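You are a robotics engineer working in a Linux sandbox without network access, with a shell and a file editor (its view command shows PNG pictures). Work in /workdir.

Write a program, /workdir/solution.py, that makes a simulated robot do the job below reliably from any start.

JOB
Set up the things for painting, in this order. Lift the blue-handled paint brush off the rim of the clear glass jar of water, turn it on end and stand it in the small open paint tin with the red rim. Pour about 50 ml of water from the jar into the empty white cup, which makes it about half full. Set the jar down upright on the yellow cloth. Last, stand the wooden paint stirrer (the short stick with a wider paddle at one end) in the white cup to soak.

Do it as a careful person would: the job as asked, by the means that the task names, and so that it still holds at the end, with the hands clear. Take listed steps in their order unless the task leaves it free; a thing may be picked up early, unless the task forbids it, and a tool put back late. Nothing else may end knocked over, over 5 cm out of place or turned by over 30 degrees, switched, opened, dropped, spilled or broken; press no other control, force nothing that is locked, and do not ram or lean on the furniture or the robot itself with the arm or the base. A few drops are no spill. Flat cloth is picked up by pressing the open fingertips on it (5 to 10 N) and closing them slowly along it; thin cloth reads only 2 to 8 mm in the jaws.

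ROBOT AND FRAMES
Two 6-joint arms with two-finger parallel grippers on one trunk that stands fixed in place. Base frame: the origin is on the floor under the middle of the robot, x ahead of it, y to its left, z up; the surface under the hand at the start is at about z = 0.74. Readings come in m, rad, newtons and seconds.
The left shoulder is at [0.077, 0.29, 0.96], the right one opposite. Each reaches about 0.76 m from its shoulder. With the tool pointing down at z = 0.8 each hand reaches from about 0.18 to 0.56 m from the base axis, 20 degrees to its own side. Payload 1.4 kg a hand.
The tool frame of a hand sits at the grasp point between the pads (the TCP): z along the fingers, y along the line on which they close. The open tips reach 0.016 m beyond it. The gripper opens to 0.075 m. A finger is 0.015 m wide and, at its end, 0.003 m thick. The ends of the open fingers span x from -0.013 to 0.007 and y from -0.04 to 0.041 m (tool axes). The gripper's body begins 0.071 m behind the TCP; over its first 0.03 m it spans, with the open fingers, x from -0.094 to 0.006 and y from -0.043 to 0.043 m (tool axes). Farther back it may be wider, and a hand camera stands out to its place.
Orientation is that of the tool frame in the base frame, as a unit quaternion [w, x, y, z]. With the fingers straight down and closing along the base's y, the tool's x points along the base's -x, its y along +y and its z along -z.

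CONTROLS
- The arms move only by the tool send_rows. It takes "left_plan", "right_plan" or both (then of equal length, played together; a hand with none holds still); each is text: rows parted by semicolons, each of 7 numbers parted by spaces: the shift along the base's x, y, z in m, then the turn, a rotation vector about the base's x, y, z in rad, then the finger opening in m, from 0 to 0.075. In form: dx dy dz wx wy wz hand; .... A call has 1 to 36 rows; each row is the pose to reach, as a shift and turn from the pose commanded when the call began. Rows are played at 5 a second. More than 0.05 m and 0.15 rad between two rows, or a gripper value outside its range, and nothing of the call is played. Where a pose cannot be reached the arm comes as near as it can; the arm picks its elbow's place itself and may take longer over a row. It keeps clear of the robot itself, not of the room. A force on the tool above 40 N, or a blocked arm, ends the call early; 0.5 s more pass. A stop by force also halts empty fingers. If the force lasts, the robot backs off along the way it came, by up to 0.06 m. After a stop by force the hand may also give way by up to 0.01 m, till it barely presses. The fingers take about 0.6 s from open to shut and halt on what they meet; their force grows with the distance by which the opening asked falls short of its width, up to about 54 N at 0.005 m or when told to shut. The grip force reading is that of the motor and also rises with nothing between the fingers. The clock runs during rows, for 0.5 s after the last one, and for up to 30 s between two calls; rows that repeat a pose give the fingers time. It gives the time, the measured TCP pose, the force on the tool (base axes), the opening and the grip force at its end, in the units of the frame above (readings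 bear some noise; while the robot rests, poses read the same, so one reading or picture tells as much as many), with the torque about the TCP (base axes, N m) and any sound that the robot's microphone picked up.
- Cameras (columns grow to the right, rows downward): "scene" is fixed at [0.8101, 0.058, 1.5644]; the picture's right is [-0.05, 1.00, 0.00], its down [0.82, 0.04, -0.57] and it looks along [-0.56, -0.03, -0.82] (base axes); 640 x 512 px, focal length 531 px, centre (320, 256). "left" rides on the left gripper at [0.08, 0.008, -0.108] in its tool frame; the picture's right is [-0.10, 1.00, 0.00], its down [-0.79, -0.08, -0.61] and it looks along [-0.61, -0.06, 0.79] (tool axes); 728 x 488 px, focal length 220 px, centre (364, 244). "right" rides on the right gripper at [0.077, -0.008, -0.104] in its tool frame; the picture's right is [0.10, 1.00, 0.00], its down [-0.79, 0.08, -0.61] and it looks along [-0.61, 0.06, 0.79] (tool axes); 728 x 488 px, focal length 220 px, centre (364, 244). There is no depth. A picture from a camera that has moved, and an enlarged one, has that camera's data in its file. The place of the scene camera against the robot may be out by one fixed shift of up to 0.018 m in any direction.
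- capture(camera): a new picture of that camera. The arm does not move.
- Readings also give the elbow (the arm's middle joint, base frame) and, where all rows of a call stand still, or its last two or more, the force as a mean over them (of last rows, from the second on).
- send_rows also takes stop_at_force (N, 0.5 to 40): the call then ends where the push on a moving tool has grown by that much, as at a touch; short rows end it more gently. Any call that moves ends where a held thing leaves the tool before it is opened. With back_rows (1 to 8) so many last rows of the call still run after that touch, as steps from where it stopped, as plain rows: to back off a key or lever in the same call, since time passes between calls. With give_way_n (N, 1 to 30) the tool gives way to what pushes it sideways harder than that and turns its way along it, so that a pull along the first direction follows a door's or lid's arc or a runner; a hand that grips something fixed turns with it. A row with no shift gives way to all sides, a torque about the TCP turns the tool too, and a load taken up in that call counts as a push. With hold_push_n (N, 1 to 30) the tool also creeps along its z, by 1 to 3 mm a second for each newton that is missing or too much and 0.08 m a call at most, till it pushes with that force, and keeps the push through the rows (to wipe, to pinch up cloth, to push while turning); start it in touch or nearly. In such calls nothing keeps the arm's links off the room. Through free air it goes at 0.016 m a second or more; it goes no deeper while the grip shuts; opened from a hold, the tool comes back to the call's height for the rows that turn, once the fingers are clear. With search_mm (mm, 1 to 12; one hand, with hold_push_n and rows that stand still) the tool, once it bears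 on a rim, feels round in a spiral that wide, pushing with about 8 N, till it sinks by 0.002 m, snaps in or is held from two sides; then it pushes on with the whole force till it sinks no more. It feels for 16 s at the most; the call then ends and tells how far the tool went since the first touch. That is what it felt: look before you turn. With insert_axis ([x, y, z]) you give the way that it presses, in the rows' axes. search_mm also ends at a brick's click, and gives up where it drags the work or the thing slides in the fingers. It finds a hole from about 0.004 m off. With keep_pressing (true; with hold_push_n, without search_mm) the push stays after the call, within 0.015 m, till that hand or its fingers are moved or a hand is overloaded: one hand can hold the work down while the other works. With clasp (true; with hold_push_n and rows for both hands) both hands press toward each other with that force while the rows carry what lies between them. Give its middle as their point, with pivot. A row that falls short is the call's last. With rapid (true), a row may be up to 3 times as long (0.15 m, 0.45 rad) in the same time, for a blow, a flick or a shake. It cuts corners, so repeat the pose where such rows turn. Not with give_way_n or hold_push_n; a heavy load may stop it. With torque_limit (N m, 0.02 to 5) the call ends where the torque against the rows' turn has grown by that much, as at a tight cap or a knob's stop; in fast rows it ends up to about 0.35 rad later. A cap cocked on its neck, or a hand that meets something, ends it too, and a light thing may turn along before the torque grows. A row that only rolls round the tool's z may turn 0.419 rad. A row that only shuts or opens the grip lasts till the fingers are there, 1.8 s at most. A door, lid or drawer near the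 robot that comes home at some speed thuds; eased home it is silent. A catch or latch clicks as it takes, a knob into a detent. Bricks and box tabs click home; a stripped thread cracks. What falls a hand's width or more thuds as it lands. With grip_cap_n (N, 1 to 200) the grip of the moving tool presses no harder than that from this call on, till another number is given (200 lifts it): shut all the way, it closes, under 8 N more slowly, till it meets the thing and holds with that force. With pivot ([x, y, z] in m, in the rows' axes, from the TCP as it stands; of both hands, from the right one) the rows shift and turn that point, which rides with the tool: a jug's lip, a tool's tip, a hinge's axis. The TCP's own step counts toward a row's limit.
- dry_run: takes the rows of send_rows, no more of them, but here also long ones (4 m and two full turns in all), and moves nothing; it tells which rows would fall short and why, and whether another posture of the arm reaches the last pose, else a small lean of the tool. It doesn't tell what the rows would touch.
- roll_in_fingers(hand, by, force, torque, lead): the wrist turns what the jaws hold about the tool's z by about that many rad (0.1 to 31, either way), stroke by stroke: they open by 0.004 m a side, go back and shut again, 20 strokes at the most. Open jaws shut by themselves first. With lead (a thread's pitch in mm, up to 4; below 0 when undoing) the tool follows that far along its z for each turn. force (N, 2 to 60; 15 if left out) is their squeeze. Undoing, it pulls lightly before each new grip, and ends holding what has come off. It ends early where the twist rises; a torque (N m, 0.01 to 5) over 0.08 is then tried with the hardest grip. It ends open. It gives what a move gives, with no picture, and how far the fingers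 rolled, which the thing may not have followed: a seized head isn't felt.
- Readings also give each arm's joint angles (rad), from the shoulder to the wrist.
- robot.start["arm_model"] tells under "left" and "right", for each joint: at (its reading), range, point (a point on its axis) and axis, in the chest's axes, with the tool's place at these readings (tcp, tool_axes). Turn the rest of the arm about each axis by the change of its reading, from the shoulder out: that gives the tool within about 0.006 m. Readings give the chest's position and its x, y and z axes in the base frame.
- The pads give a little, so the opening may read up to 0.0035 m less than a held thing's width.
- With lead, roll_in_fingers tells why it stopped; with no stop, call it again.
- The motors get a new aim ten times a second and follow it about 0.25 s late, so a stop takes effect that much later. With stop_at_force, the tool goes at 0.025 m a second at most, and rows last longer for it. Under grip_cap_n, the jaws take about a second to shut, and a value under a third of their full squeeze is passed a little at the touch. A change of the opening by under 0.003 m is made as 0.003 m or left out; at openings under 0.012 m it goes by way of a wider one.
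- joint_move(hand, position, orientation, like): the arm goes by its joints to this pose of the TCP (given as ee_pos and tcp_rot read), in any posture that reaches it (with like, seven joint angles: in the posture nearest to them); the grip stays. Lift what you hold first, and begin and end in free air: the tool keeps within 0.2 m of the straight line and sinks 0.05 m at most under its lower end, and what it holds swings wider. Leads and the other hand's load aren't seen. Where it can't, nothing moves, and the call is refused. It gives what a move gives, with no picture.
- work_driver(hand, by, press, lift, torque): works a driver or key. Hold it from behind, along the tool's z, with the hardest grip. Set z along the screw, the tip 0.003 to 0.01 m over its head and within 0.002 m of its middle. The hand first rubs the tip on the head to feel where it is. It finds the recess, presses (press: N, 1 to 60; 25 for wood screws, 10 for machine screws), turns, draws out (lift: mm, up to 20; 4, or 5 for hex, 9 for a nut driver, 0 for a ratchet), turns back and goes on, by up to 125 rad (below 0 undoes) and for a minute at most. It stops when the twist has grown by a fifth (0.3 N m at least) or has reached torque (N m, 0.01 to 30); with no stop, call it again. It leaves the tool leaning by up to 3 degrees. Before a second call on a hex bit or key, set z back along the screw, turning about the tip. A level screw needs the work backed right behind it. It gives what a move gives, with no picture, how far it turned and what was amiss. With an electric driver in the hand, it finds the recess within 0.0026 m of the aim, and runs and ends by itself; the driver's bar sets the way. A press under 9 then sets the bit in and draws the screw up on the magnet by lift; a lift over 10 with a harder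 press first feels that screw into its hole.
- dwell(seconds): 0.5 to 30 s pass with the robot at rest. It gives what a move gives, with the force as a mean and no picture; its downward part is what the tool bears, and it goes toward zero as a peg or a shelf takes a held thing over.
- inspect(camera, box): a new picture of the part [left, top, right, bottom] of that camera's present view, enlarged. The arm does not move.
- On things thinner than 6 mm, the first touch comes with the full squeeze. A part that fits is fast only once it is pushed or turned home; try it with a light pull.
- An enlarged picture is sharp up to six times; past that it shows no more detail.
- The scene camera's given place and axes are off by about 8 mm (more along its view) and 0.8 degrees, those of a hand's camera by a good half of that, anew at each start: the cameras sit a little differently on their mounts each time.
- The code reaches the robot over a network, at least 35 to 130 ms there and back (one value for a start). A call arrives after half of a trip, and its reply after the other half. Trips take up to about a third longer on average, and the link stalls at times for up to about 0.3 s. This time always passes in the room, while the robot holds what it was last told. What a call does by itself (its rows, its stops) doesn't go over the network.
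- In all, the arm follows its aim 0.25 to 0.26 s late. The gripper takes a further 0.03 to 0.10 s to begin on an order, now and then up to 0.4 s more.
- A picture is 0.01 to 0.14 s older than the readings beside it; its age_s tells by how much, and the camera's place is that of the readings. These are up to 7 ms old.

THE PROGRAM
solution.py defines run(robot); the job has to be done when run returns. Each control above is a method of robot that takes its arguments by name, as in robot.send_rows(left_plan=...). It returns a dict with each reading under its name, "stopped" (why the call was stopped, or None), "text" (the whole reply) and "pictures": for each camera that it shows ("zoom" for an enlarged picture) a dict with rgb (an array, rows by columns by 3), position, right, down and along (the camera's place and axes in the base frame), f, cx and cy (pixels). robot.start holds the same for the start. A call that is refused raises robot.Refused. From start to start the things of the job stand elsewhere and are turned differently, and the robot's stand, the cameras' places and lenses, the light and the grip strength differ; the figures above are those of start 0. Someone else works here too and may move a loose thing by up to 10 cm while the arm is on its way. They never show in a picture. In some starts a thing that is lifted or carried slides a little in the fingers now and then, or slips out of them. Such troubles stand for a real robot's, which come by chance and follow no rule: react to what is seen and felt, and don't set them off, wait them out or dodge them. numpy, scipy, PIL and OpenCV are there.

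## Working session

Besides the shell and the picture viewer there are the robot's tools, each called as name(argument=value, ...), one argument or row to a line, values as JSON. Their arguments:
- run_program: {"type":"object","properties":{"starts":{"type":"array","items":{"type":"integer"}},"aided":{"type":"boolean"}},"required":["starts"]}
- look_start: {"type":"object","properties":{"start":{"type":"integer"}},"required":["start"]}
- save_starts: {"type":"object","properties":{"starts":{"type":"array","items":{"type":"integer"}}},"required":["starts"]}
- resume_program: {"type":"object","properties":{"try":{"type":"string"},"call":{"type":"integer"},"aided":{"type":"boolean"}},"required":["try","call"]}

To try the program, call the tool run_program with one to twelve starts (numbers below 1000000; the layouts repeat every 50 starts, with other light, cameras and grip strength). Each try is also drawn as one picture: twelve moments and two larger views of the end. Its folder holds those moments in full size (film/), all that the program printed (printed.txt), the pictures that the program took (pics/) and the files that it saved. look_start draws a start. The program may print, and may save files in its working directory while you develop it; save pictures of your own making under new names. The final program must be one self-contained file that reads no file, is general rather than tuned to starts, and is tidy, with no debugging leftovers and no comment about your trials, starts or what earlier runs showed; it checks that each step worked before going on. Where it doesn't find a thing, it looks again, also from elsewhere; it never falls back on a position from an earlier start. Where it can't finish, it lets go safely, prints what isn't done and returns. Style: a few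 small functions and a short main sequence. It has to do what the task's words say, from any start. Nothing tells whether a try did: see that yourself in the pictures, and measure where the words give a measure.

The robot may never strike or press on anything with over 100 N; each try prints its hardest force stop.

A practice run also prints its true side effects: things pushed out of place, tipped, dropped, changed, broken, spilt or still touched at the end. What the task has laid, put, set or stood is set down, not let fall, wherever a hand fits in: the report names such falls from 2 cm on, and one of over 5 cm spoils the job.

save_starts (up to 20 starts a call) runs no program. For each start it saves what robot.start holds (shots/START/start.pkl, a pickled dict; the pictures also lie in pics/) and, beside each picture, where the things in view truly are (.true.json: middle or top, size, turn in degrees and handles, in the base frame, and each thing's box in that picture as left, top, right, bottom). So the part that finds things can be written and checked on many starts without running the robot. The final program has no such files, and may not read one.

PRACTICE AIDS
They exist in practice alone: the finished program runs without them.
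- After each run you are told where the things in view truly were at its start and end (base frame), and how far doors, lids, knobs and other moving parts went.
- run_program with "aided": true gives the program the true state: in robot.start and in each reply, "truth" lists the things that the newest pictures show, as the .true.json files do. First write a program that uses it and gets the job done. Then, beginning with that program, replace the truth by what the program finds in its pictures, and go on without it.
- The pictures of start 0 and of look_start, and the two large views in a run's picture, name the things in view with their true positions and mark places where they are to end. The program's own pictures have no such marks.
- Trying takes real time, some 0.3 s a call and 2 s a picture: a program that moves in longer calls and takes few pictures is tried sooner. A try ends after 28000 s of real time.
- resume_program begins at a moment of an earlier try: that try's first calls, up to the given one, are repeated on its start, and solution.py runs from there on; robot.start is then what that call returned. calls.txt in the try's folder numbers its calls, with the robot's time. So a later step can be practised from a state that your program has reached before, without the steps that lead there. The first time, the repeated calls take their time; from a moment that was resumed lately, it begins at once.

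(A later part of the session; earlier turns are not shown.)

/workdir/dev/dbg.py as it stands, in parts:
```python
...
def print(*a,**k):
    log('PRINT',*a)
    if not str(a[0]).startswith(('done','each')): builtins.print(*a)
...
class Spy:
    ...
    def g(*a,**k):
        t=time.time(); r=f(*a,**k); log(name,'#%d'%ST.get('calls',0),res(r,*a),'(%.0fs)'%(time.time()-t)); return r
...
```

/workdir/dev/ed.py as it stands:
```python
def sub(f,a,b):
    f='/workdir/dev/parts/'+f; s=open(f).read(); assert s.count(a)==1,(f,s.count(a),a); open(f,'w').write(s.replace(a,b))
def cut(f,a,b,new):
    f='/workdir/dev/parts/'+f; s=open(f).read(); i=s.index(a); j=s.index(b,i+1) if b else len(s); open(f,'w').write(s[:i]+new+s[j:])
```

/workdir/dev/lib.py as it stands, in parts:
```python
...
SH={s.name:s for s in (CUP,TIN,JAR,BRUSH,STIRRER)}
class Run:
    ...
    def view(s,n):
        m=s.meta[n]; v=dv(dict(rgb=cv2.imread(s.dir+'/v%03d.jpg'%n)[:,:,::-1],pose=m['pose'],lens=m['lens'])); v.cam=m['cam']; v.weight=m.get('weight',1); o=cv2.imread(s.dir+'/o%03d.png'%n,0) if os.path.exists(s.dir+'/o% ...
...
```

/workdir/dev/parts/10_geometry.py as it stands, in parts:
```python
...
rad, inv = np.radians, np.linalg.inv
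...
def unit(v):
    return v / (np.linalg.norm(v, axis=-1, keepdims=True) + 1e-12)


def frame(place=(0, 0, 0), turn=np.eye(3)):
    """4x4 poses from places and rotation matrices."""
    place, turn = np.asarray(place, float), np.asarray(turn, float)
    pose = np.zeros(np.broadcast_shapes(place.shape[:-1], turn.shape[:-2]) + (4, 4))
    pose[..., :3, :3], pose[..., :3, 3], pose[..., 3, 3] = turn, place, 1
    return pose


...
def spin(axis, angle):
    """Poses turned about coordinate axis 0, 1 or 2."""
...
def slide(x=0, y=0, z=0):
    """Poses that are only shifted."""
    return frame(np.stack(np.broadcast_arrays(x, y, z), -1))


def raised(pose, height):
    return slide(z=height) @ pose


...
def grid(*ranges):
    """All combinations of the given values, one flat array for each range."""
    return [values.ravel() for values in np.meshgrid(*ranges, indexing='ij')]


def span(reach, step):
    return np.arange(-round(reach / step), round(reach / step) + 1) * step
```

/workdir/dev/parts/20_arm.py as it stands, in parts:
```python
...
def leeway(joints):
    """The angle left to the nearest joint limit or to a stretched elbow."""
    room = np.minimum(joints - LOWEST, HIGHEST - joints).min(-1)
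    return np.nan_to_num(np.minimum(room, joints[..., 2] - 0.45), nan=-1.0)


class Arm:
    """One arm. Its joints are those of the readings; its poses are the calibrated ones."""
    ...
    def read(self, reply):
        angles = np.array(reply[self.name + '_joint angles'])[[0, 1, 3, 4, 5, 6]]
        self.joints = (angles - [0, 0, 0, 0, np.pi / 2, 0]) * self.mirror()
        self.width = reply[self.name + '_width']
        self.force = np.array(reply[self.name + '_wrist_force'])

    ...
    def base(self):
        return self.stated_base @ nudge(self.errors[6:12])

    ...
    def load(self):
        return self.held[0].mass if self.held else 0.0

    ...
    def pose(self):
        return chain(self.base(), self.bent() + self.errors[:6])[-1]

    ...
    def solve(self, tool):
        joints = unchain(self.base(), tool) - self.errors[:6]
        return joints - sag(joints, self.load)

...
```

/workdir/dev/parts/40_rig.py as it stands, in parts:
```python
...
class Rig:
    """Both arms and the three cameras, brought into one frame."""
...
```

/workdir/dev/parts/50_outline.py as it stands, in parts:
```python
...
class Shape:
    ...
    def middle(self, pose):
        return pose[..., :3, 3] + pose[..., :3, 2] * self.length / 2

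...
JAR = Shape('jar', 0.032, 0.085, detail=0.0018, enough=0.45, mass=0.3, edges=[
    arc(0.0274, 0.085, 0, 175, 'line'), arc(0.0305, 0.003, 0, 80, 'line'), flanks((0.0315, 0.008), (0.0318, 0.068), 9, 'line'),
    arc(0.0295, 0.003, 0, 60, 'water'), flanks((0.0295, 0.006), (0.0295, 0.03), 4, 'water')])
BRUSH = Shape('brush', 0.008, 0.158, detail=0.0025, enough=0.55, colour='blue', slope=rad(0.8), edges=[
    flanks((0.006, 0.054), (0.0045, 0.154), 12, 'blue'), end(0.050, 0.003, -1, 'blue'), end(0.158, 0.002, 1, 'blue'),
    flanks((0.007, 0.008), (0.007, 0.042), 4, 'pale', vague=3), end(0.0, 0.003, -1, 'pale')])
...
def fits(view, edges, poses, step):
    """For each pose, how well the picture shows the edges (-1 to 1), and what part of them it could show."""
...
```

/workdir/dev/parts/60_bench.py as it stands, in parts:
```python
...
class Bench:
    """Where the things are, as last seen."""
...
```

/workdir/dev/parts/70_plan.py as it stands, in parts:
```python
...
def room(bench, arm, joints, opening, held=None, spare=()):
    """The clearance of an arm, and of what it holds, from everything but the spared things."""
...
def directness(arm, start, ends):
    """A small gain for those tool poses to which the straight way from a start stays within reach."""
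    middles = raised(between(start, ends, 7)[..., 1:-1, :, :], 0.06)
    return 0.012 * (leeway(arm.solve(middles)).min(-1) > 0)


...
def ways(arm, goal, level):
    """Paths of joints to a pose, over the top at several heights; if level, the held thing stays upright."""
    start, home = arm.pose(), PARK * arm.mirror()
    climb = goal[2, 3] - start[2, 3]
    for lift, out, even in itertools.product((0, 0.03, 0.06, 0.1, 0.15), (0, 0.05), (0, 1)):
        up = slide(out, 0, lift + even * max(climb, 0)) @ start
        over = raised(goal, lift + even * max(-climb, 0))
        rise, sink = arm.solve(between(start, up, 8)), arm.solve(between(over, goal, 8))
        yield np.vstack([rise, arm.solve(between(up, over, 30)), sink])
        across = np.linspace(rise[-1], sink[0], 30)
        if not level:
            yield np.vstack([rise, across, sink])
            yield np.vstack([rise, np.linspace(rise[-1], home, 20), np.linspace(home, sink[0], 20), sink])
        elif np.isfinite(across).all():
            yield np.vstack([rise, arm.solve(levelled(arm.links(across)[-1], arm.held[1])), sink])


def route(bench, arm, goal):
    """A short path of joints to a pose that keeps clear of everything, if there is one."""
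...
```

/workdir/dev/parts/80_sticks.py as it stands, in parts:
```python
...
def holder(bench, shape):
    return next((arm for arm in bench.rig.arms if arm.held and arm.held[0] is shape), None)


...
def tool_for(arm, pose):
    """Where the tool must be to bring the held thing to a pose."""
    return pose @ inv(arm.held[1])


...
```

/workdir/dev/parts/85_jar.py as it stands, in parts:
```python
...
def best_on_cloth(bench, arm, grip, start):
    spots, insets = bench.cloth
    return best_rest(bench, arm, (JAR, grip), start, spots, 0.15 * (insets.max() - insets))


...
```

run_program(
  starts=[53,54,55,56,57,58,59],
  aided=true,
)

```text
start 53: the program ran to its end; ended at 448 s after 345 calls; force stops 0; side effects: none; picture: runs/037_start53/film.png
truly, at the start (base frame, m): paint brush middle [0.406, 0.071, 0.83], turned -90.0 degrees; paint pot middle [0.412, 0.245, 0.763], turned -86.0 degrees; water jar middle [0.405, 0.07, 0.782], turned -90.0 degrees; mixing cup middle [0.401, -0.033, 0.77], turned 71.0 degrees; yellow duster middle [0.623, 0.106, 0.74], its own corners [[0.523, 0.21, 0.741], [0.517, 0.012, 0.741], [0.716, 0.006, 0.742], [0.722, 0.203, 0.741]], 100% lying open; paint stirrer middle [0.278, -0.077, 0.744], turned -8.0 degrees; model skip middle [0.53, -0.045, 0.763], turned 0.0 degrees; spare wheel middle [0.52, -0.295, 0.751], turned -90.0 degrees; model timber middle [0.585, -0.188, 0.747], turned -85.0 degrees; spare floor panel middle [0.545, 0.4, 0.744], turned -90.0 degrees; model timber middle [0.61, -0.125, 0.747], turned -104.0 degrees
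truly, at the end (base frame, m): paint brush middle [0.421, 0.257, 0.823], turned -116.0 degrees; paint pot middle [0.412, 0.245, 0.763], turned -86.0 degrees; water jar middle [0.579, 0.082, 0.783], turned -50.0 degrees; mixing cup middle [0.401, -0.033, 0.77], turned 71.0 degrees; yellow duster middle [0.623, 0.106, 0.74], its own corners [[0.523, 0.21, 0.741], [0.517, 0.012, 0.741], [0.716, 0.006, 0.742], [0.722, 0.203, 0.741]], 100% lying open; paint stirrer middle [0.403, -0.015, 0.798], turned -87.0 degrees; near cab door middle [0.225, -0.595, 0.899], turned to 0.0 degrees (shut 0.0, open 80.0); far cab door middle [0.399, -0.595, 0.899], turned to 0.0 degrees (shut 0.0, open 80.0); model truck middle [0.312, -0.807, 0.885], turned -90.0 degrees; spare wheel middle [0.52, -0.295, 0.751], turned -90.0 degrees; green battery middle [0.53, -0.4, 0.75], turned -86.0 degrees; spare floor panel middle [0.545, 0.4, 0.744], turned -90.0 degrees
truly, parts that move: far cab door turns from 0 (shut) to 80 (open) degrees: 0 at the start, 0 to 0 on the way, 0 at the end; near cab door turns from 0 (shut) to 80 (open) degrees: 0 at the start, 0 to 0 on the way, 0 at the end
cup 52.51128591213854 jar 133.15315880006096 54.71889718861574
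the stirrer had to be laid where it is easier to take; trying again

start 54: the program ran to its end; ended at 423 s after 349 calls; force stops 0; side effects: none; picture: runs/037_start54/film.png
truly, at the start (base frame, m): paint brush middle [0.406, 0.121, 0.83], turned -90.0 degrees; paint pot middle [0.29, 0.252, 0.763], turned 41.0 degrees; water jar middle [0.405, 0.12, 0.782], turned -90.0 degrees; mixing cup middle [0.423, -0.064, 0.77], turned -130.0 degrees; yellow duster middle [0.623, 0.156, 0.74], its own corners [[0.523, 0.26, 0.741], [0.517, 0.062, 0.741], [0.716, 0.056, 0.742], [0.722, 0.253, 0.741]], 100% lying open; paint stirrer middle [0.286, -0.115, 0.744], turned -83.0 degrees; model skip middle [0.53, 0.005, 0.763], turned 0.0 degrees; spare wheel middle [0.52, -0.245, 0.751], turned -90.0 degrees; spare floor panel middle [0.545, 0.45, 0.744], turned -90.0 degrees; model timber middle [0.585, -0.138, 0.747], turned -85.0 degrees; model timber middle [0.6, -0.16, 0.747], turned -86.0 degrees; model timber middle [0.61, -0.075, 0.747], turned -104.0 degrees; loading ramp middle [0.52, 0.677, 0.746], turned -90.0 degrees
truly, at the end (base frame, m): paint brush middle [0.303, 0.237, 0.823], turned 83.0 degrees; paint pot middle [0.291, 0.25, 0.763], turned 41.0 degrees; water jar middle [0.609, 0.152, 0.783], turned 65.0 degrees; mixing cup middle [0.424, -0.064, 0.77], turned -130.0 degrees; yellow duster middle [0.623, 0.156, 0.74], its own corners [[0.523, 0.26, 0.741], [0.517, 0.062, 0.741], [0.716, 0.056, 0.742], [0.722, 0.253, 0.741]], 100% lying open; paint stirrer middle [0.439, -0.073, 0.798], turned 145.0 degrees; near cab door middle [0.225, -0.545, 0.899], turned to 0.0 degrees (shut 0.0, open 80.0); far cab door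 middle [0.399, -0.545, 0.899], turned to 0.0 degrees (shut 0.0, open 80.0); model truck middle [0.312, -0.757, 0.885], turned -90.0 degrees; truck front wheels middle [0.312, -0.565, 0.783], turned to -0.0 degrees (shut 0.0, open 360.0); spare wheel middle [0.52, -0.245, 0.751], turned -90.0 degrees; green battery middle [0.53, -0.35, 0.75], turned -86.0 degrees; stray screw middle [0.491, -0.181, 0.742], turned 20.0 degrees
truly, parts that move: near cab door turns from 0 (shut) to 80 (open) degrees: 0 at the start, 0 to 0 on the way, 0 at the end; far cab door turns from 0 (shut) to 80 (open) degrees: 0 at the start, 0 to 0 on the way, 0 at the end; truck front wheels turns from 0 (shut) to 360 (open) degrees: -0 at the start, -0 to -0 on the way, -0 at the end
cup 53.35493069640818 jar 133.70178466599648 54.6586840045386
the right arm finds no clear way; trying again
the stirrer is not where it was; trying again

start 55: the program ran to its end; ended at 356 s after 288 calls; force stops 0; side effects: none; picture: runs/037_start55/film.png
truly, at the start (base frame, m): paint brush middle [0.406, 0.021, 0.83], turned -90.0 degrees; paint pot middle [0.352, 0.266, 0.763], turned -3.0 degrees; water jar middle [0.405, 0.02, 0.782], turned -90.0 degrees; mixing cup middle [0.4, -0.064, 0.77], turned -139.0 degrees; yellow duster middle [0.623, 0.056, 0.74], its own corners [[0.523, 0.16, 0.741], [0.517, -0.038, 0.741], [0.716, -0.044, 0.742], [0.722, 0.153, 0.741]], 100% lying open; paint stirrer middle [0.317, -0.207, 0.744], turned -95.0 degrees; stray screw middle [0.482, -0.157, 0.742], turned -106.0 degrees; model skip middle [0.53, -0.095, 0.763], turned 0.0 degrees; spare floor panel middle [0.545, 0.35, 0.744], turned -90.0 degrees; model timber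 middle [0.585, -0.238, 0.747], turned -85.0 degrees; spare wheel middle [0.52, -0.345, 0.751], turned -90.0 degrees
truly, at the end (base frame, m): paint brush middle [0.358, 0.284, 0.823], turned -105.0 degrees; paint pot middle [0.353, 0.268, 0.763], turned -2.0 degrees; water jar middle [0.616, 0.032, 0.783], turned -150.0 degrees; mixing cup middle [0.4, -0.064, 0.77], turned -139.0 degrees; yellow duster middle [0.623, 0.056, 0.74], its own corners [[0.523, 0.16, 0.741], [0.517, -0.038, 0.741], [0.716, -0.044, 0.742], [0.722, 0.153, 0.741]], 100% lying open; paint stirrer middle [0.399, -0.047, 0.797], turned -86.0 degrees; near cab door middle [0.225, -0.645, 0.899], turned to 0.0 degrees (shut 0.0, open 80.0); far cab door middle [0.399, -0.645, 0.899], turned to 0.0 degrees (shut 0.0, open 80.0); spare wheel middle [0.52, -0.345, 0.751], turned -90.0 degrees; spare floor panel middle [0.545, 0.35, 0.744], turned -90.0 degrees; stray screw middle [0.482, -0.157, 0.742], turned -106.0 degrees; green battery middle [0.53, -0.45, 0.75], turned -86.0 degrees
truly, parts that move: far cab door turns from 0 (shut) to 80 (open) degrees: 0 at the start, 0 to 0 on the way, 0 at the end; near cab door turns from 0 (shut) to 80 (open) degrees: 0 at the start, 0 to 0 on the way, 0 at the end; charger start button slides from 0 (shut) to 2 (open) mm: -0 at the start, -0 to -0 on the way, -0 at the end
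cup 53.77846102275218 jar 133.28108658084278 53.99888898696484

start 56: the program ran to its end; ended at 353 s after 291 calls; force stops 0; side effects: none; picture: runs/037_start56/film.png
truly, at the start (base frame, m): paint brush middle [0.406, 0.071, 0.83], turned -90.0 degrees; paint pot middle [0.377, 0.262, 0.763], turned -108.0 degrees; water jar middle [0.405, 0.07, 0.782], turned -90.0 degrees; mixing cup middle [0.424, -0.033, 0.77], turned -96.0 degrees; yellow duster middle [0.623, 0.106, 0.74], its own corners [[0.523, 0.21, 0.741], [0.517, 0.012, 0.741], [0.716, 0.006, 0.742], [0.722, 0.203, 0.741]], 100% lying open; paint stirrer middle [0.274, -0.2, 0.744], turned -143.0 degrees; model skip middle [0.53, -0.045, 0.763], turned 0.0 degrees; spare wheel middle [0.52, -0.295, 0.751], turned -90.0 degrees; model timber middle [0.585, -0.188, 0.747], turned -85.0 degrees; spare floor panel middle [0.545, 0.4, 0.744], turned -90.0 degrees; model timber middle [0.61, -0.125, 0.747], turned -104.0 degrees; model timber middle [0.6, -0.21, 0.747], turned -86.0 degrees
truly, at the end (base frame, m): paint brush middle [0.383, 0.281, 0.823], turned -104.0 degrees; paint pot middle [0.379, 0.264, 0.763], turned -107.0 degrees; water jar middle [0.578, 0.088, 0.783], turned -45.0 degrees; mixing cup middle [0.424, -0.033, 0.77], turned -96.0 degrees; yellow duster middle [0.623, 0.106, 0.74], its own corners [[0.523, 0.21, 0.741], [0.517, 0.012, 0.741], [0.716, 0.006, 0.742], [0.722, 0.203, 0.741]], 100% lying open; paint stirrer middle [0.438, -0.044, 0.798], turned 149.0 degrees; near cab door middle [0.225, -0.595, 0.899], turned to 0.0 degrees (shut 0.0, open 80.0); far cab door middle [0.399, -0.595, 0.899], turned to 0.0 degrees (shut 0.0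, open 80.0); model truck middle [0.312, -0.807, 0.885], turned -90.0 degrees; truck front wheels middle [0.312, -0.615, 0.783], turned to -0.0 degrees (shut 0.0, open 360.0); spare wheel middle [0.52, -0.295, 0.751], turned -90.0 degrees; green battery middle [0.53, -0.4, 0.75], turned -86.0 degrees; spare floor panel middle [0.545, 0.4, 0.744], turned -90.0 degrees
truly, parts that move: far cab door turns from 0 (shut) to 80 (open) degrees: 0 at the start, 0 to 0 on the way, 0 at the end; truck front wheels turns from 0 (shut) to 360 (open) degrees: -0 at the start, -0 to -0 on the way, -0 at the end; near cab door turns from 0 (shut) to 80 (open) degrees: 0 at the start, 0 to 0 on the way, 0 at the end
cup 53.77846102275218 jar 132.63545451821386 51.11571162444281

start 57: the program ran to its end; ended at 372 s after 295 calls; force stops 0; side effects: none; picture: runs/037_start57/film.png
truly, at the start (base frame, m): paint brush middle [0.406, 0.021, 0.83], turned -90.0 degrees; paint pot middle [0.395, 0.218, 0.763], turned 33.0 degrees; water jar middle [0.405, 0.02, 0.782], turned -90.0 degrees; mixing cup middle [0.426, -0.149, 0.77], turned 68.0 degrees; yellow duster middle [0.623, 0.056, 0.74], its own corners [[0.523, 0.16, 0.741], [0.517, -0.038, 0.741], [0.716, -0.044, 0.742], [0.722, 0.153, 0.741]], 100% lying open; paint stirrer middle [0.302, -0.256, 0.744], turned 103.0 degrees; stray screw middle [0.482, -0.157, 0.742], turned -106.0 degrees; model skip middle [0.53, -0.095, 0.763], turned 0.0 degrees; spare wheel middle [0.52, -0.345, 0.751], turned -90.0 degrees; model timber middle [0.585, -0.238, 0.747], turned -85.0 degrees; model timber middle [0.6, -0.26, 0.747], turned -86.0 degrees; model timber middle [0.61, -0.175, 0.747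], turned -104.0 degrees; green battery middle [0.53, -0.45, 0.75], turned -86.0 degrees
truly, at the end (base frame, m): paint brush middle [0.41, 0.229, 0.823], turned -127.0 degrees; paint pot middle [0.398, 0.219, 0.763], turned 33.0 degrees; water jar middle [0.624, 0.059, 0.783], turned -129.0 degrees; mixing cup middle [0.426, -0.149, 0.77], turned 68.0 degrees; yellow duster middle [0.623, 0.056, 0.74], its own corners [[0.523, 0.16, 0.741], [0.517, -0.038, 0.741], [0.716, -0.044, 0.742], [0.722, 0.153, 0.741]], 100% lying open; paint stirrer middle [0.441, -0.159, 0.797], turned 150.0 degrees; near cab door middle [0.225, -0.645, 0.899], turned to 0.0 degrees (shut 0.0, open 80.0); far cab door middle [0.399, -0.645, 0.899], turned to 0.0 degrees (shut 0.0, open 80.0); stray screw middle [0.491, -0.281, 0.742], turned 20.0 degrees; spare wheel middle [0.52, -0.345, 0.751], turned -90.0 degrees; stray screw middle [0.482, -0.157, 0.742], turned -106.0 degrees; spare floor panel middle [0.545, 0.35, 0.744], turned -90.0 degrees; green battery middle [0.53, -0.45, 0.75], turned -86.0 degrees; model truck middle [0.312, -0.857, 0.885], turned -90.0 degrees
truly, parts that move: truck front wheels turns from 0 (shut) to 360 (open) degrees: -0 at the start, -0 to -0 on the way, -0 at the end; far cab door turns from 0 (shut) to 80 (open) degrees: 0 at the start, 0 to 0 on the way, 0 at the end; near cab door turns from 0 (shut) to 80 (open) degrees: 0 at the start, 0 to 0 on the way, 0 at the end; charger start button slides from 0 (shut) to 2 (open) mm: -0 at the start, -0 to -0 on the way, -0 at the end
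cup 52.09116838625133 jar 133.28108658084278 53.62643857959388

start 58: the program ran to its end; ended at 353 s after 305 calls; force stops 0; side effects: none; picture: runs/037_start58/film.png
truly, at the start (base frame, m): paint brush middle [0.456, 0.121, 0.83], turned -90.0 degrees; paint pot middle [0.393, 0.256, 0.763], turned -140.0 degrees; water jar middle [0.455, 0.12, 0.782], turned -90.0 degrees; mixing cup middle [0.459, 0.035, 0.77], turned 131.0 degrees; yellow duster middle [0.673, 0.156, 0.74], its own corners [[0.573, 0.26, 0.741], [0.567, 0.062, 0.741], [0.766, 0.056, 0.742], [0.772, 0.253, 0.741]], 100% lying open; paint stirrer middle [0.373, -0.167, 0.744], turned -19.0 degrees; model skip middle [0.58, 0.005, 0.763], turned 0.0 degrees; spare wheel middle [0.57, -0.245, 0.751], turned -90.0 degrees
truly, at the end (base frame, m): paint brush middle [0.401, 0.272, 0.823], turned -106.0 degrees; paint pot middle [0.395, 0.257, 0.763], turned -140.0 degrees; water jar middle [0.666, 0.147, 0.783], turned 0.0 degrees; mixing cup middle [0.459, 0.035, 0.77], turned 131.0 degrees; yellow duster middle [0.673, 0.156, 0.74], its own corners [[0.573, 0.26, 0.741], [0.567, 0.062, 0.741], [0.766, 0.056, 0.742], [0.772, 0.253, 0.741]], 100% lying open; paint stirrer middle [0.471, 0.022, 0.798], turned 144.0 degrees; near cab door middle [0.275, -0.545, 0.899], turned to 0.0 degrees (shut 0.0, open 80.0); far cab door middle [0.449, -0.545, 0.899], turned to 0.0 degrees (shut 0.0, open 80.0); model truck middle [0.362, -0.757, 0.885], turned -90.0 degrees; truck front wheels middle [0.362, -0.565, 0.783], turned to -0.0 degrees (shut 0.0, open 360.0)
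truly, parts that move: truck front wheels turns from 0 (shut) to 360 (open) degrees: -0 at the start, -0 to -0 on the way, -0 at the end; near cab door turns from 0 (shut) to 80 (open) degrees: 0 at the start, 0 to 0 on the way, 0 at the end; far cab door turns from 0 (shut) to 80 (open) degrees: 0 at the start, 0 to 0 on the way, 0 at the end
cup 51.254335397068374 jar 133.96457933253942 53.312434632337116

start 59: the program ran to its end; ended at 357 s after 295 calls; force stops 0; side effects: none; picture: runs/037_start59/film.png
truly, at the start (base frame, m): paint brush middle [0.406, 0.121, 0.83], turned -90.0 degrees; paint pot middle [0.301, 0.324, 0.763], turned 46.0 degrees; water jar middle [0.405, 0.12, 0.782], turned -90.0 degrees; mixing cup middle [0.412, -0.067, 0.77], turned 156.0 degrees; yellow duster middle [0.623, 0.156, 0.74], its own corners [[0.523, 0.26, 0.741], [0.517, 0.062, 0.741], [0.716, 0.056, 0.742], [0.722, 0.253, 0.741]], 100% lying open; paint stirrer middle [0.292, -0.122, 0.744], turned 87.0 degrees; stray screw middle [0.482, -0.057, 0.742], turned -106.0 degrees; stray screw middle [0.491, -0.181, 0.742], turned 20.0 degrees; model skip middle [0.53, 0.005, 0.763], turned 0.0 degrees; spare wheel middle [0.52, -0.245, 0.751], turned -90.0 degrees; spare floor panel middle [0.545, 0.45, 0.744], turned -90.0 degrees; model timber middle [0.585, -0.138, 0.747], turned -85.0 degrees; model timber middle [0.6, -0.16, 0.747], turned -86.0 degrees; model timber middle [0.61, -0.075, 0.747], turned -104.0 degrees
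truly, at the end (base frame, m): paint brush middle [0.284, 0.304, 0.806], turned 53.0 degrees; paint pot middle [0.306, 0.33, 0.763], turned 46.0 degrees; water jar middle [0.579, 0.146, 0.783], turned -98.0 degrees; mixing cup middle [0.413, -0.067, 0.77], turned 156.0 degrees; yellow duster middle [0.623, 0.156, 0.74], its own corners [[0.523, 0.26, 0.741], [0.517, 0.062, 0.741], [0.716, 0.056, 0.742], [0.722, 0.253, 0.741]], 100% lying open; paint stirrer middle [0.424, -0.08, 0.797], turned 131.0 degrees; near cab door middle [0.225, -0.545, 0.899], turned to 0.0 degrees (shut 0.0, open 80.0); far cab door middle [0.399, -0.545, 0.899], turned to 0.0 degrees (shut 0.0, open 80.0); model truck middle [0.312, -0.757, 0.885], turned -90.0 degrees; truck front wheels middle [0.312, -0.565, 0.783], turned to -0.0 degrees (shut 0.0, open 360.0); spare wheel middle [0.52, -0.245, 0.751], turned -90.0 degrees; green battery middle [0.53, -0.35, 0.75], turned -86.0 degrees; stray screw middle [0.491, -0.181, 0.742], turned 20.0 degrees
truly, parts that move: far cab door turns from 0 (shut) to 80 (open) degrees: 0 at the start, 0 to 0 on the way, 0 at the end; truck front wheels turns from 0 (shut) to 360 (open) degrees: -0 at the start, -0 to -0 on the way, -0 at the end; near cab door turns from 0 (shut) to 80 (open) degrees: 0 at the start, 0 to 0 on the way, 0 at the end
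cup 47.95213929103931 jar 134.48116228202548 51.6676410915227
```

```bash
cd /workdir/dev && for r in 035_start84 036_start87 036_start89 037_start59 037_start58 037_start56 035_start85; do echo == $r; awk '/holding brush/{f=1} /done: stand the brush/{f=0} f' ../runs/$r/log.txt | grep -E "reach|touch_down|grip|fit (brush|tin)" | sed 's/np\.[A-Za-z_]*//; s/([^()]*\/[^()]*)//' | cut -c1-130 | awk '/fit brush/{b=$0;next} {if(b)print b; b=""; print} END{print b}' | tail -9; done; grep -B8 -A6 "no clear way" ../runs/037_start54/log.txt | cut -c1-140 | grep -v fit
```

```text
== 035_start84
175 reach #120 (, 'left', ([-2. , 1.6, -0.4]), 'w8.4', ([-0.5, 0.1, -1.2])) (6s)
175 fit brush v91 0.74/0.9  d [0.7 -0.2 3.4] 0 tilt 1 err [-4.7 0.2 -3.3] 93 0.811
175 fit tin v93 0.97/1.7  d [-0. 0.1 0. ] 0 tilt 0 err [-4.5 -1.8 -0.5] 0 0.74
180 reach #128 (, 'left', ([0.3, 0.6, 0. ]), 'w8.4', ([0.8, -1.1, -2.3])) (5s)
189 touch_down #136 (True, ([425. , 352.7, 741.3]), ([-0.5, -0.5, 3.8])) (20s)
190 grip #137 w16.4 (3s)
192 grip #138 w34.3 (2s)
201 fit tin v96 0.82/2.2  d [1. 5.9 0. ] 0 tilt 0 err [-5.5 -0.9 -0.5] 0 0.74
201 fit brush v99 0.98/2.0  d [11.1 -1.8 1.2] 5 tilt 40 err [-1.6 -5.9 0.7] 132 0.742
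== 036_start87
188 reach #130 (, 'left', ([0.7, 0.8, -0.6]), 'w8.3', ([-1.1, 0.4, 1.8])) (2s)
188 fit brush v102 0.83/1.7  d [0.3 1.7 -4.1] 1 tilt 2 err [-4.8 3. -4.6] 88 0.806
188 fit tin v105 0.94/1.9  d [0.6 0.1 0. ] 0 tilt 0 err [-5.1 2.8 -0.5] 0 0.74
192 reach #137 (, 'left', ([0.9, 1.3, -0.3]), 'w8.3', ([-0.5, 0.2, 1.6])) (2s)
202 touch_down #145 (True, ([360.2, 33.3, 741.5]), ([2.8, 1.6, 1.9])) (26s)
204 grip #146 w16.1 (7s)
206 grip #147 w34.3 (6s)
214 fit tin v108 0.83/2.3  d [0.5 4. 0. ] 0 tilt 0 err [-5.6 2.8 -0.5] 0 0.74
214 fit brush v111 0.96/3.0  d [-0.7 -4.9 5.5] 3 tilt 44 err [-6.1 -1.3 -1.1] 44 0.748
== 036_start89
183 reach #128 (, 'left', ([-0.5, -0.3, 0.2]), 'w8.3', ([1. , 0.7, 1.2])) (2s)
183 fit brush v97 0.65/1.4  d [-2.3 -3. 0.2] 5 tilt 5 err [5.2 4.5 -6.4] 93 0.811
183 fit tin v99 0.99/0.9  d [-0.2 0.1 0. ] 0 tilt 0 err [0.2 -2. -0.5] 0 0.74
186 reach #132 (, 'left', ([1. , -0.6, 0.6]), 'w8.3', ([0.6, 0.6, 2.3])) (2s)
198 touch_down #142 (True, ([378.1, 266.9, 737.7]), ([-1.6, 2.8, 3.5])) (27s)
200 grip #143 w16.4 (4s)
201 grip #144 w34.3 (3s)
209 fit tin v100 0.95/1.6  d [4.7 2.1 0. ] 0 tilt 0 err [0.9 -1.9 -0.5] 0 0.74
209 fit brush v102 0.99/2.0  d [1.8 5.1 6.4] 3 tilt 43 err [0.1 -2.5 1.9] 134 0.745
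== 037_start59
174 reach #125 ((0.0007846477843995202), 'left', ([0.5, -0.5, 0.4]), 'w8.3', ([-1.1, -1. , 1.6])) (2s)
174 fit brush v96 0.74/1.0  d [1.2 0.2 -3. ] 0 tilt 0 err [-6.7 -1.1 -2.4] 92 0.804
174 fit tin v98 0.99/1.0  d [-0.2 0.5 0. ] 0 tilt 0 err [-7.2 -0.8 -0.5] 0 0.74
178 reach #132 ((0.0018959854113455173), 'left', ([-1.5, -0. , 1.2]), 'w8.3', ([-0.9, 2.1, 0.9])) (5s)
187 touch_down #139 (True, ([306.3, 339. , 742.9]), ([0.2, 0.5, 4.3])) (28s)
188 grip #140 w16.2 (6s)
190 grip #141 w34.2 (7s)
199 fit tin v100 0.87/1.7  d [5.7 5.4 0. ] 0 tilt 0 err [-6.5 -1.4 -0.5] 0 0.74
199 fit brush v102 0.98/2.0  d [0.2 6.1 4.9] 4 tilt 42 err [-8.1 -2.3 1.7] 131 0.742
== 037_start58
171 reach #128 ((0.0017038296968681398), 'left', ([-0. , -1.1, -1.3]), 'w8.4', ([-0.9, 2.9, 0.1])) (3s)
171 fit brush v101 0.69/1.0  d [-4. -5.2 -4.2] 4 tilt 4 err [-2.3 5. -4.1] 90 0.806
171 fit tin v103 0.88/2.0  d [-0.2 -0.2 0. ] 0 tilt 0 err [-2.6 4.5 -0.5] 0 0.74
174 reach #134 ((0.0012000310258386603), 'left', ([-0.2, -0.9, 0.8]), 'w8.4', ([0.9, 0.7, 2.3])) (3s)
183 touch_down #142 (True, ([401.2, 278.5, 743.1]), ([-1.9, 5.1, 4.6])) (33s)
185 grip #143 w16.2 (7s)
186 grip #144 w34.2 (7s)
196 fit tin v106 0.86/2.5  d [1.3 1.1 0. ] 0 tilt 0 err [-3.3 4.6 -0.5] 0 0.74
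196 fit brush v109 0.99/2.2  d [-3.5 6.8 1.2] 3 tilt 2 err [-9.4 7.1 1.1] 90 0.744
== 037_start56
179 reach #123 ((0.0007779712705296583), 'left', ([-0.1, -0.3, 0.7]), 'w8.2', ([0.5, 1.6, 0.7])) (3s)
179 fit brush v96 0.90/0.9  d [-1.7 -0.9 -2.3] 2 tilt 2 err [-3.3 -4. -4.1] 90 0.806
179 fit tin v98 0.96/1.0  d [0.3 -0.2 0. ] 0 tilt 0 err [-5.5 -4.7 -0.5] 0 0.74
182 reach #128 ((0.0011642934706081976), 'left', ([0.9, -0.6, -0.5]), 'w8.2', ([-1.2, 3. , 0.6])) (3s)
192 touch_down #136 (True, ([381.6, 276.9, 742. ]), ([-1.2, 2.5, 4.2])) (30s)
193 grip #137 w16.2 (9s)
195 grip #138 w34.2 (8s)
205 fit tin v100 0.96/1.5  d [0.8 1.9 0. ] 0 tilt 0 err [-6.6 -4.8 -0.5] 0 0.74
205 fit brush v102 0.99/2.0  d [-5.1 0.5 4. ] 3 tilt 3 err [-11.9 -3.1 3.9] 90 0.744
== 035_start85
170 reach #120 (, 'left', ([0.1, -0.7, -0.2]), 'w8.3', ([-0.1, 1.3, 2. ])) (2s)
170 fit brush v90 0.78/0.9  d [0. -2.3 -2.8] 1 tilt 1 err [0.1 -4.4 -2.6] 90 0.805
170 fit tin v92 0.95/1.8  d [-0.3 -0.1 0. ] 0 tilt 0 err [-1.9 -4.9 -0.5] 0 0.74
174 reach #126 (, 'left', ([0.2, -0.1, -1.1]), 'w8.3', ([0. , -0.6, 1. ])) (2s)
183 touch_down #134 (True, ([437.4, 285.3, 743.7]), ([-1.2, 1.9, 2. ])) (18s)
185 grip #135 w16.2 (4s)
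187 grip #136 w34.2 (1s)
197 fit tin v95 0.91/2.2  d [-4.5 -5.2 0. ] 0 tilt 0 err [-2.4 -5.1 -0.5] 0 0.74
197 fit brush v98 0.99/2.0  d [4.3 3.8 3. ] 2 tilt 0 err [-1.9 -5. 3. ] 90 0.744
249 LIP 4 rows tilt 48.1 48 est [3.6 2.3 44.1] true [3.6 3.7 43.6]
255 LIP 26 rows tilt 43.1 43 est [1.7 -0.9 43.8] true [2.1 1.2 43.9]
265 PRINT each gauge [86.8 14.1 75.9 20. 79.3 63.1]
265 PRINT each cup level 39.3 score 0.62 v146
265 PRINT cup 53.35493069640818 jar 133.70178466599648 54.6586840045386
265 CHECKPOINT step 210 396MB
265 persist #210 None (252s)
265 PRINT done: pour 50 ml of water into the cup
265 PRINT the right arm finds no clear way; trying again
281 travel #215 ('right', ([43. , 18. , 138.7, -22.1, -25.2, -18.3])) (23s)
285 reach #219 ((0.0008765798569286409), 'right', ([-0.4, 0.2, -0.7]), 'w62.0', ([2.4, 0. , 1.2])) (9s)
289 touch_down #223 (True, ([311.3, 16.2, 743.5]), ([-2.7, -1.8, 1.8])) (12s)
```

```bash
cd /workdir/dev && cat > w29.py <<'E'
exec(open('/workdir/dev/lib.py').read())
for d in sorted(glob.glob('/workdir/runs/03[4-9]_*')):
    name=d.split('/')[-1]; R=Run(name)
    F=[f for f in R.fits if f['shape']=='brush' and f.get('truth') and f['spread'][1]==0.001 and f['spread'][0]==0.002]
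    E=[f for f in R.fits if f['shape']=='brush' and f.get('truth')][-1]
    o=[]
    for f in F[-2:]:
        P=f['prior']; T=f['about']; g=inv(T)@P
        o.append('est %.1f true %d cams %s'%(np.degrees(np.arccos(P[2,0])),f['truth']['tilt'],''.join(R.meta[n]['cam'][0] for n in f['views'])))
    eye=R.meta[F[-1]['views'][0]]['pose'][:3,3]; side=abs(unit(eye-T[:3,3])@T[:3,1])
    print(name,o,'back %.0f'%(1e3*(0.158+ (g[:3,3]@g[:3,2]))),'axis',g[:3,2].round(2),'side %.2f'%side,'end',E['truth']['tilt'],F[-1]['views'])
E
python3 w29.py
```

```text
034_start70 ['est 89.4 true 90 cams sl', 'est 89.9 true 90 cams sl'] back 8 axis [ 0.94  0.   -0.34] side 0.72 end 90 [86, 87]
034_start75 ['est 88.9 true 88 cams sl', 'est 89.7 true 89 cams slr'] back 8 axis [ 0.94  0.   -0.35] side 0.78 end 90 [91, 92, 93]
034_start76 ['est 88.9 true 89 cams slr', 'est 90.3 true 90 cams slr'] back 7 axis [ 0.94  0.01 -0.34] side 0.19 end 90 [92, 93, 94]
034_start77 ['est 89.4 true 89 cams slr', 'est 89.8 true 90 cams slr'] back 13 axis [-0.94  0.01 -0.34] side 0.55 end 90 [91, 92, 93]
034_start78 ['est 89.2 true 89 cams slr', 'est 90.2 true 90 cams slr'] back 1 axis [ 0.87  0.   -0.5 ] side 0.12 end 90 [92, 93, 94]
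034_start79 ['est 88.8 true 89 cams slr', 'est 90.0 true 90 cams slr'] back 14 axis [ 0.94 -0.   -0.35] side 0.23 end 90 [92, 93, 94]
034_start80 ['est 89.6 true 90 cams slr', 'est 89.6 true 90 cams slr'] back 11 axis [ 0.94  0.   -0.34] side 0.54 end 90 [92, 93, 94]
035_start81 ['est 89.4 true 88 cams sl', 'est 89.8 true 88 cams sl'] back 9 axis [ 0.94  0.01 -0.34] side 0.69 end 90 [85, 86]
035_start82 ['est 89.4 true 88 cams sl', 'est 89.6 true 88 cams sl'] back 7 axis [ 0.94  0.   -0.34] side 0.60 end 90 [91, 92]
035_start83 ['est 89.3 true 89 cams sl', 'est 89.9 true 90 cams sl'] back 9 axis [ 0.94 -0.   -0.34] side 0.62 end 90 [86, 87]
035_start84 ['est 89.4 true 108 cams sl', 'est 89.8 true 93 cams sl'] back -1 axis [ 0.81  0.   -0.58] side 0.66 end 132 [91, 92]
035_start85 ['est 89.2 true 89 cams sl', 'est 89.8 true 90 cams sl'] back 8 axis [ 0.94  0.01 -0.34] side 0.82 end 90 [90, 91]
035_start86 ['est 89.4 true 89 cams sl', 'est 89.8 true 89 cams sl'] back 7 axis [ 0.87  0.   -0.49] side 0.65 end 90 [106, 107]
035_start87 ['est 89.2 true 88 cams slr', 'est 89.5 true 88 cams slr'] back 8 axis [ 0.86  0.   -0.5 ] side 0.91 end 90 [110, 111, 112]
036_start50 ['est 89.8 true 90 cams slr', 'est 89.9 true 90 cams slr'] back 13 axis [ 0.94  0.   -0.35] side 0.48 end 90 [98, 99, 100]
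036_start51 ['est 89.0 true 89 cams sl', 'est 90.0 true 90 cams sl'] back 11 axis [ 0.94  0.01 -0.34] side 0.50 end 90 [131, 132]
036_start52 ['est 89.1 true 89 cams sl', 'est 89.9 true 90 cams sl'] back 9 axis [ 0.87  0.01 -0.5 ] side 0.85 end 90 [94, 95]
036_start86 ['est 89.4 true 90 cams sl', 'est 89.9 true 90 cams sl'] back -1 axis [ 0.87  0.01 -0.5 ] side 0.66 end 87 [93, 94]
036_start87 ['est 88.9 true 87 cams slr', 'est 89.7 true 88 cams slr'] back 8 axis [ 0.87  0.01 -0.5 ] side 0.91 end 44 [102, 103, 104]
036_start88 ['est 89.1 true 89 cams sl', 'est 89.8 true 90 cams sl'] back 9 axis [ 0.94  0.01 -0.34] side 0.70 end 90 [101, 102]
036_start89 ['est 89.6 true 93 cams sl', 'est 89.5 true 93 cams sl'] back 13 axis [-0.94 -0.   -0.34] side 0.11 end 134 [97, 98]
037_start53 ['est 89.1 true 110 cams sl', 'est 90.0 true 90 cams sl'] back -6 axis [ 0.75 -0.   -0.66] side 0.64 end 90 [100, 101]
037_start54 ['est 90.1 true 90 cams sl', 'est 90.2 true 90 cams sl'] back 10 axis [-0.87  0.   -0.5 ] side 0.72 end 90 [98, 99]
037_start55 ['est 89.3 true 88 cams sl', 'est 89.8 true 88 cams sl'] back 6 axis [ 0.94  0.   -0.34] side 0.78 end 90 [94, 95]
037_start56 ['est 88.9 true 89 cams sl', 'est 89.9 true 90 cams sl'] back 4 axis [ 0.94  0.   -0.34] side 0.84 end 90 [96, 97]
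037_start57 ['est 89.2 true 88 cams sl', 'est 90.0 true 89 cams sl'] back 3 axis [ 0.94 -0.   -0.34] side 0.86 end 90 [97, 98]
037_start58 ['est 89.4 true 89 cams sl', 'est 89.8 true 90 cams sl'] back 8 axis [ 0.94  0.01 -0.34] side 0.82 end 90 [101, 102]
037_start59 ['est 89.4 true 92 cams sl', 'est 89.7 true 92 cams sl'] back 8 axis [ 0.87 -0.   -0.5 ] side 0.88 end 131 [96, 97]
```

```bash
cd /workdir/dev && cat > w30.py <<'E'
exec(open('/workdir/dev/lib.py').read())
angles=rad(span(6,0.5))
for d in sorted(glob.glob('/workdir/runs/03[4-9]_*'))[int(sys.argv[1])::2]:
    name=d.split('/')[-1]; R=Run(name)
    F=[f for f in R.fits if f['shape']=='brush' and f.get('truth') and f['spread'][1]==0.001 and f['spread'][0]==0.002]
    o=[]
    for f in F[-2:]:
        P=f['pose']; V=[R.view(n) for n in f['views']]; about=frame(BRUSH.middle(P),f['about'][:3,:3])
        turned=about@spin(1,angles)@inv(about)@P; est=np.degrees(np.arccos(turned[:,2,0])); C=[]; s=''
        for v in V:
            sh=frame(np.transpose(grid(span(0.004,0.0005),span(0.004,0.0005)))@v.pose[:3,:2].T)
            r=fits(v,BRUSH.edges,(sh@turned[:,None]).reshape(-1,4,4),0.001); c=r[0].reshape(len(angles),-1).max(1); C.append(c)
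            if r[1].max()>0.1: s+=' %s%+.0f(%.0f)'%(v.cam[0],est[c.argmax()]-f['truth']['tilt'],100*np.ptp(c))
        c=sum(C); o.append('%+.1f>%+.1f/%+.1f%s'%(est[12]-f['truth']['tilt'],est[c.argmax()]-f['truth']['tilt'],est[(c-0.3*abs(angles)).argmax()]-f['truth']['tilt'],s))
    print(name[2:3]+name[-2:],' | '.join(o),flush=True)
E
python3 w30.py 0 > w30a.txt & python3 w30.py 1 > w30b.txt; wait; sort w30a.txt w30b.txt
```

```text
470 -0.6>-2.6/-2.1 s-3(36) l-5(10) | -0.1>-2.1/-1.6 s-2(26) l-3(9)
475 +0.9>-0.6/-0.6 s+1(25) l-1(11) | +0.7>-1.3/-1.3 s-1(26) l-4(9) r-5(6)
476 -0.1>-3.6/-3.6 s-2(11) l-5(8) r-6(17) | +0.3>-3.2/-3.2 s-2(13) l-4(7) r-6(16)
477 +0.4>-0.1/-0.1 s+0(23) l+6(5) r+2(19) | -0.2>+1.8/-0.2 s+0(18) l+5(4) r+2(14)
478 +0.2>+6.2/-3.8 s+6(16) l-4(14) r-6(4) | +0.2>-3.8/-3.8 s-4(8) l-3(12) r+5(5)
479 -0.2>+1.3/+0.8 s-1(3) l+1(8) r+1(14) | +0.0>+1.5/+1.5 s+2(6) l+2(8) r+2(12)
480 -0.4>-1.9/-1.9 s-1(16) l-6(11) r+6(12) | -0.4>+0.6/+0.1 s+0(17) l-6(11) r+6(7)
581 +1.4>-0.1/+0.4 s+0(33) l-4(6) | +1.8>+0.8/+1.8 s+2(24) l-4(9)
582 +1.4>+0.9/+0.9 s+1(21) l-3(9) | +1.6>-1.4/-0.4 s+0(19) l-3(9)
583 +0.3>+0.8/+0.8 s+1(31) l-5(9) | -0.1>-2.1/-2.1 s-2(22) l-4(10)
584 -18.6>-17.1/-18.6 s-17(2) l-19(7) | -3.2>+1.3/+1.3 s+1(38) l-5(7)
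585 +0.2>-0.3/-0.3 s-0(34) l-4(6) | -0.2>-0.7/-0.2 s-1(24) l-6(7)
586 +0.4>-1.6/-1.6 s-2(32) l-4(11) | +0.8>-2.2/-2.2 s-2(27) l-3(12)
587 +1.2>-0.8/-0.8 s-1(40) l+1(7) r-2(23) | +1.5>-0.5/-0.5 s+0(36) l-1(7) r-2(27)
650 -0.2>-0.2/-0.2 s+0(15) l-1(10) r-0(20) | -0.1>+0.4/+0.4 s+1(11) l-6(11) r-1(16)
651 -0.0>-0.0/-0.0 s+0(22) l-5(9) | -0.0>-0.0/-0.0 s-0(17) l-4(9)
652 +0.1>-1.4/-0.9 s-1(25) l-4(5) | -0.1>-0.6/-0.6 s-1(21) l-5(7)
686 -0.6>-1.6/-1.6 s-2(30) l-4(9) | -0.1>-1.6/-1.6 s-1(34) l-6(7)
687 +1.9>-0.6/-0.1 s-1(43) l+1(4) r-0(19) | +1.7>-0.8/-0.8 s-1(41) l+0(5) r-2(25)
688 +0.1>+0.1/+0.1 s+1(27) l-4(6) | -0.2>-0.2/-0.2 s+0(27) l-6(7)
689 -3.4>-8.9/-0.9 s-9(7) l+3(2) | -3.5>-8.0/-7.5 s-8(6) l-9(1)
753 -20.9>-19.9/-20.9 s-20(5) l-25(7) | +0.0>-1.5/-1.5 s-1(25) l-4(7)
754 +0.1>+0.1/+0.1 s+0(20) l+3(2) | +0.2>-0.3/-0.3 s-0(22) l+2(3)
755 +1.3>+0.3/+0.8 s+1(26) l-5(8) | +1.8>-0.2/+0.3 s+1(28) l-4(7)
756 -0.1>-1.6/-0.1 s-2(30) l-5(9) | -0.1>-1.6/-1.6 s-2(27) l-6(10)
757 +1.2>-1.8/-1.8 s-2(35) l-4(12) | +1.0>+0.5/+0.5 s+1(34) l-4(9)
758 +0.4>-1.1/-0.6 s-1(21) l-5(9) | -0.2>-1.2/-1.2 s-1(23) l-6(11)
759 -2.6>-0.6/-0.6 s+1(33) l-3(10) | -2.3>+0.2/+0.2 s+2(39) l-4(10)
```

```bash
cd /workdir/dev && cat > w31.py <<'E'
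exec(open('/workdir/dev/lib.py').read())
def restore(path):
    d=pickle.load(open(path,'rb')); r=Rig.__new__(Rig); r.__dict__.update(d['rig']); r.robot=None; r.arms=[]; r.sightings=[]
    for a in d['arms']:
        x=Arm.__new__(Arm); x.__dict__.update(a); x.held=x.held and (SH[x.held[0]],x.held[1]); r.arms.append(x)
    b=Bench(r); b.__dict__.update(d['bench']); b.places={SH[k]:p for k,p in d['places'].items()}; return b
if __name__=='__main__':
  for ck in ('037_start54/ck210.pkl','034_start76/ck243.pkl'):
    b=restore('/workdir/runs/'+ck); arm=holder(b,JAR); print(np.degrees(arm.joints),arm.pose()[:3,3])
    v,rest=best_on_cloth(b,arm,arm.held[1],arm.pose()); goal=tool_for(arm,raised(rest,0.04)); print(v,np.degrees(arm.solve(goal)),goal[:3,3],directness(arm,arm.pose(),goal))
    for path in ways(arm,goal,True):
        l=leeway(path); ok=np.isfinite(path).all()
        print('%.0f@%d'%(np.degrees(l.min()),l.argmin()),'%.0f@%d'%(1e3*room(b,arm,path,arm.opening,arm.held).min(),room(b,arm,path,arm.opening,arm.held).argmin()) if ok else '-',end=' | ')
    print()
E
python3 w31.py
```

```text
[ 55.41  38.62  86.57  69.33  51.81 105.83] [ 0.36 -0.04  0.86]
0.007451950444847107 [43.41 75.73 31.15 25.49 23.49 18.48] [0.58 0.13 0.83] 0.012
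5@37 1@31 | 5@38 -2@24 | -5@37 17@11 | -5@38 11@23 | 5@37 1@31 | 5@38 -2@20 | -5@37 17@7 | -5@38 7@13 | -1@37 23@0 | -1@38 17@28 | -57@37 - | -1@37 23@0 | -1@38 19@29 | -57@37 - | -57@37 - | -57@36 - | -57@37 - | -57@35 - | -57@35 - | -57@33 - | -57@35 - | -57@32 - | -57@32 - | -57@29 - | -57@30 - | -57@26 - | 
[  7.91  45.32  70.47  74.2  -45.08 -99.98] [ 0.47 -0.15  0.87]
0.00630050404461231 [27.92 74.08 30.32 31.11 -0.93 -2.03] [0.65 0.02 0.83] 0.012
5@37 2@31 | 5@38 -2@19 | -57@37 - | -1@7 2@31 | -2@8 -2@18 | -57@37 - | -6@37 21@0 | -6@38 17@30 | -57@36 - | -10@7 21@0 | -11@8 13@28 | -57@36 - | -57@37 - | -57@35 - | -57@7 - | -57@7 - | -57@35 - | -57@32 - | -57@6 - | -57@6 - | -57@7 - | -57@7 - | -57@5 - | -57@5 - | 
```

```bash
cd /workdir/dev && python3 - <<'E'
from ed import *
sub('70_plan.py','''    for lift, out, even in itertools.product((0, 0.03, 0.06, 0.1, 0.15), (0, 0.05), (0, 1)):
        up = slide(out, 0, lift + even * max(climb, 0)) @ start
        over = raised(goal, lift + even * max(-climb, 0))
''','''    inward = unit((arm.base() - goal)[:3, 3] * (X + Y))
    for lift, (out, short), even in itertools.product((0, 0.03, 0.06, 0.1, 0.15), ((0, 0), (0.05, 0), (0, 0.035)), (0, 1)):
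        up = slide(out, 0, lift + even * max(climb, 0)) @ start
        over = frame(short * inward) @ raised(goal, lift + even * max(-climb, 0))
''')
E
python3 w31.py | cut -c1-330; python3 - <<'E'
import sys; sys.argv=['x']; __name__='y'
exec(open('/workdir/dev/w31.py').read())
for ck in ('037_start54/ck210.pkl','034_start76/ck243.pkl'):
    b=restore('/workdir/runs/'+ck); arm=holder(b,JAR)
    v,rest=best_on_cloth(b,arm,arm.held[1],arm.pose()); p=route(b,arm,tool_for(arm,raised(rest,0.04))); print(p is not None and room(b,arm,p,arm.opening,arm.held).min())
E
```

```text
[ 55.41  38.62  86.57  69.33  51.81 105.83] [ 0.36 -0.04  0.86]
0.007451950444847107 [43.41 75.73 31.15 25.49 23.49 18.48] [0.58 0.13 0.83] 0.012
5@37 1@31 | 5@38 -2@24 | -5@37 17@11 | -5@38 11@23 | 5@37 1@31 | 5@38 -2@20 | -5@37 17@7 | -5@38 7@13 | 5@45 -2@34 | 5@45 -2@25 | 5@45 17@12 | 5@45 7@24 | -1@37 23@0 | -1@38 17@28 | -57@37 - | -1@37 23@0 | -1@38 19@29 | -57@37 - | 5@45 23@0 | 5@45 14@29 | 5@45 23@0 | 5@45 23@0 | -57@37 - | -57@36 - | -57@37 - | -57@35 - | 5@45 2
[  7.91  45.32  70.47  74.2  -45.08 -99.98] [ 0.47 -0.15  0.87]
0.00630050404461231 [27.92 74.08 30.32 31.11 -0.93 -2.03] [0.65 0.02 0.83] 0.012
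5@37 2@31 | 5@38 -2@19 | -57@37 - | -1@7 2@31 | -2@8 -2@18 | -57@37 - | 5@45 -2@34 | 5@45 -2@18 | 5@45 19@10 | 5@45 4@15 | -6@37 21@0 | -6@38 17@30 | -57@36 - | -10@7 21@0 | -11@8 13@28 | -57@36 - | 5@45 21@0 | 5@45 14@29 | 5@45 21@0 | 5@45 21@0 | -57@37 - | -57@35 - | -57@7 - | -57@7 - | 1@7 21@0 | 0@8 21@0 | 1@7 21@0 | 0@8 21@
0.022605684691748618
0.02064580965098259
```

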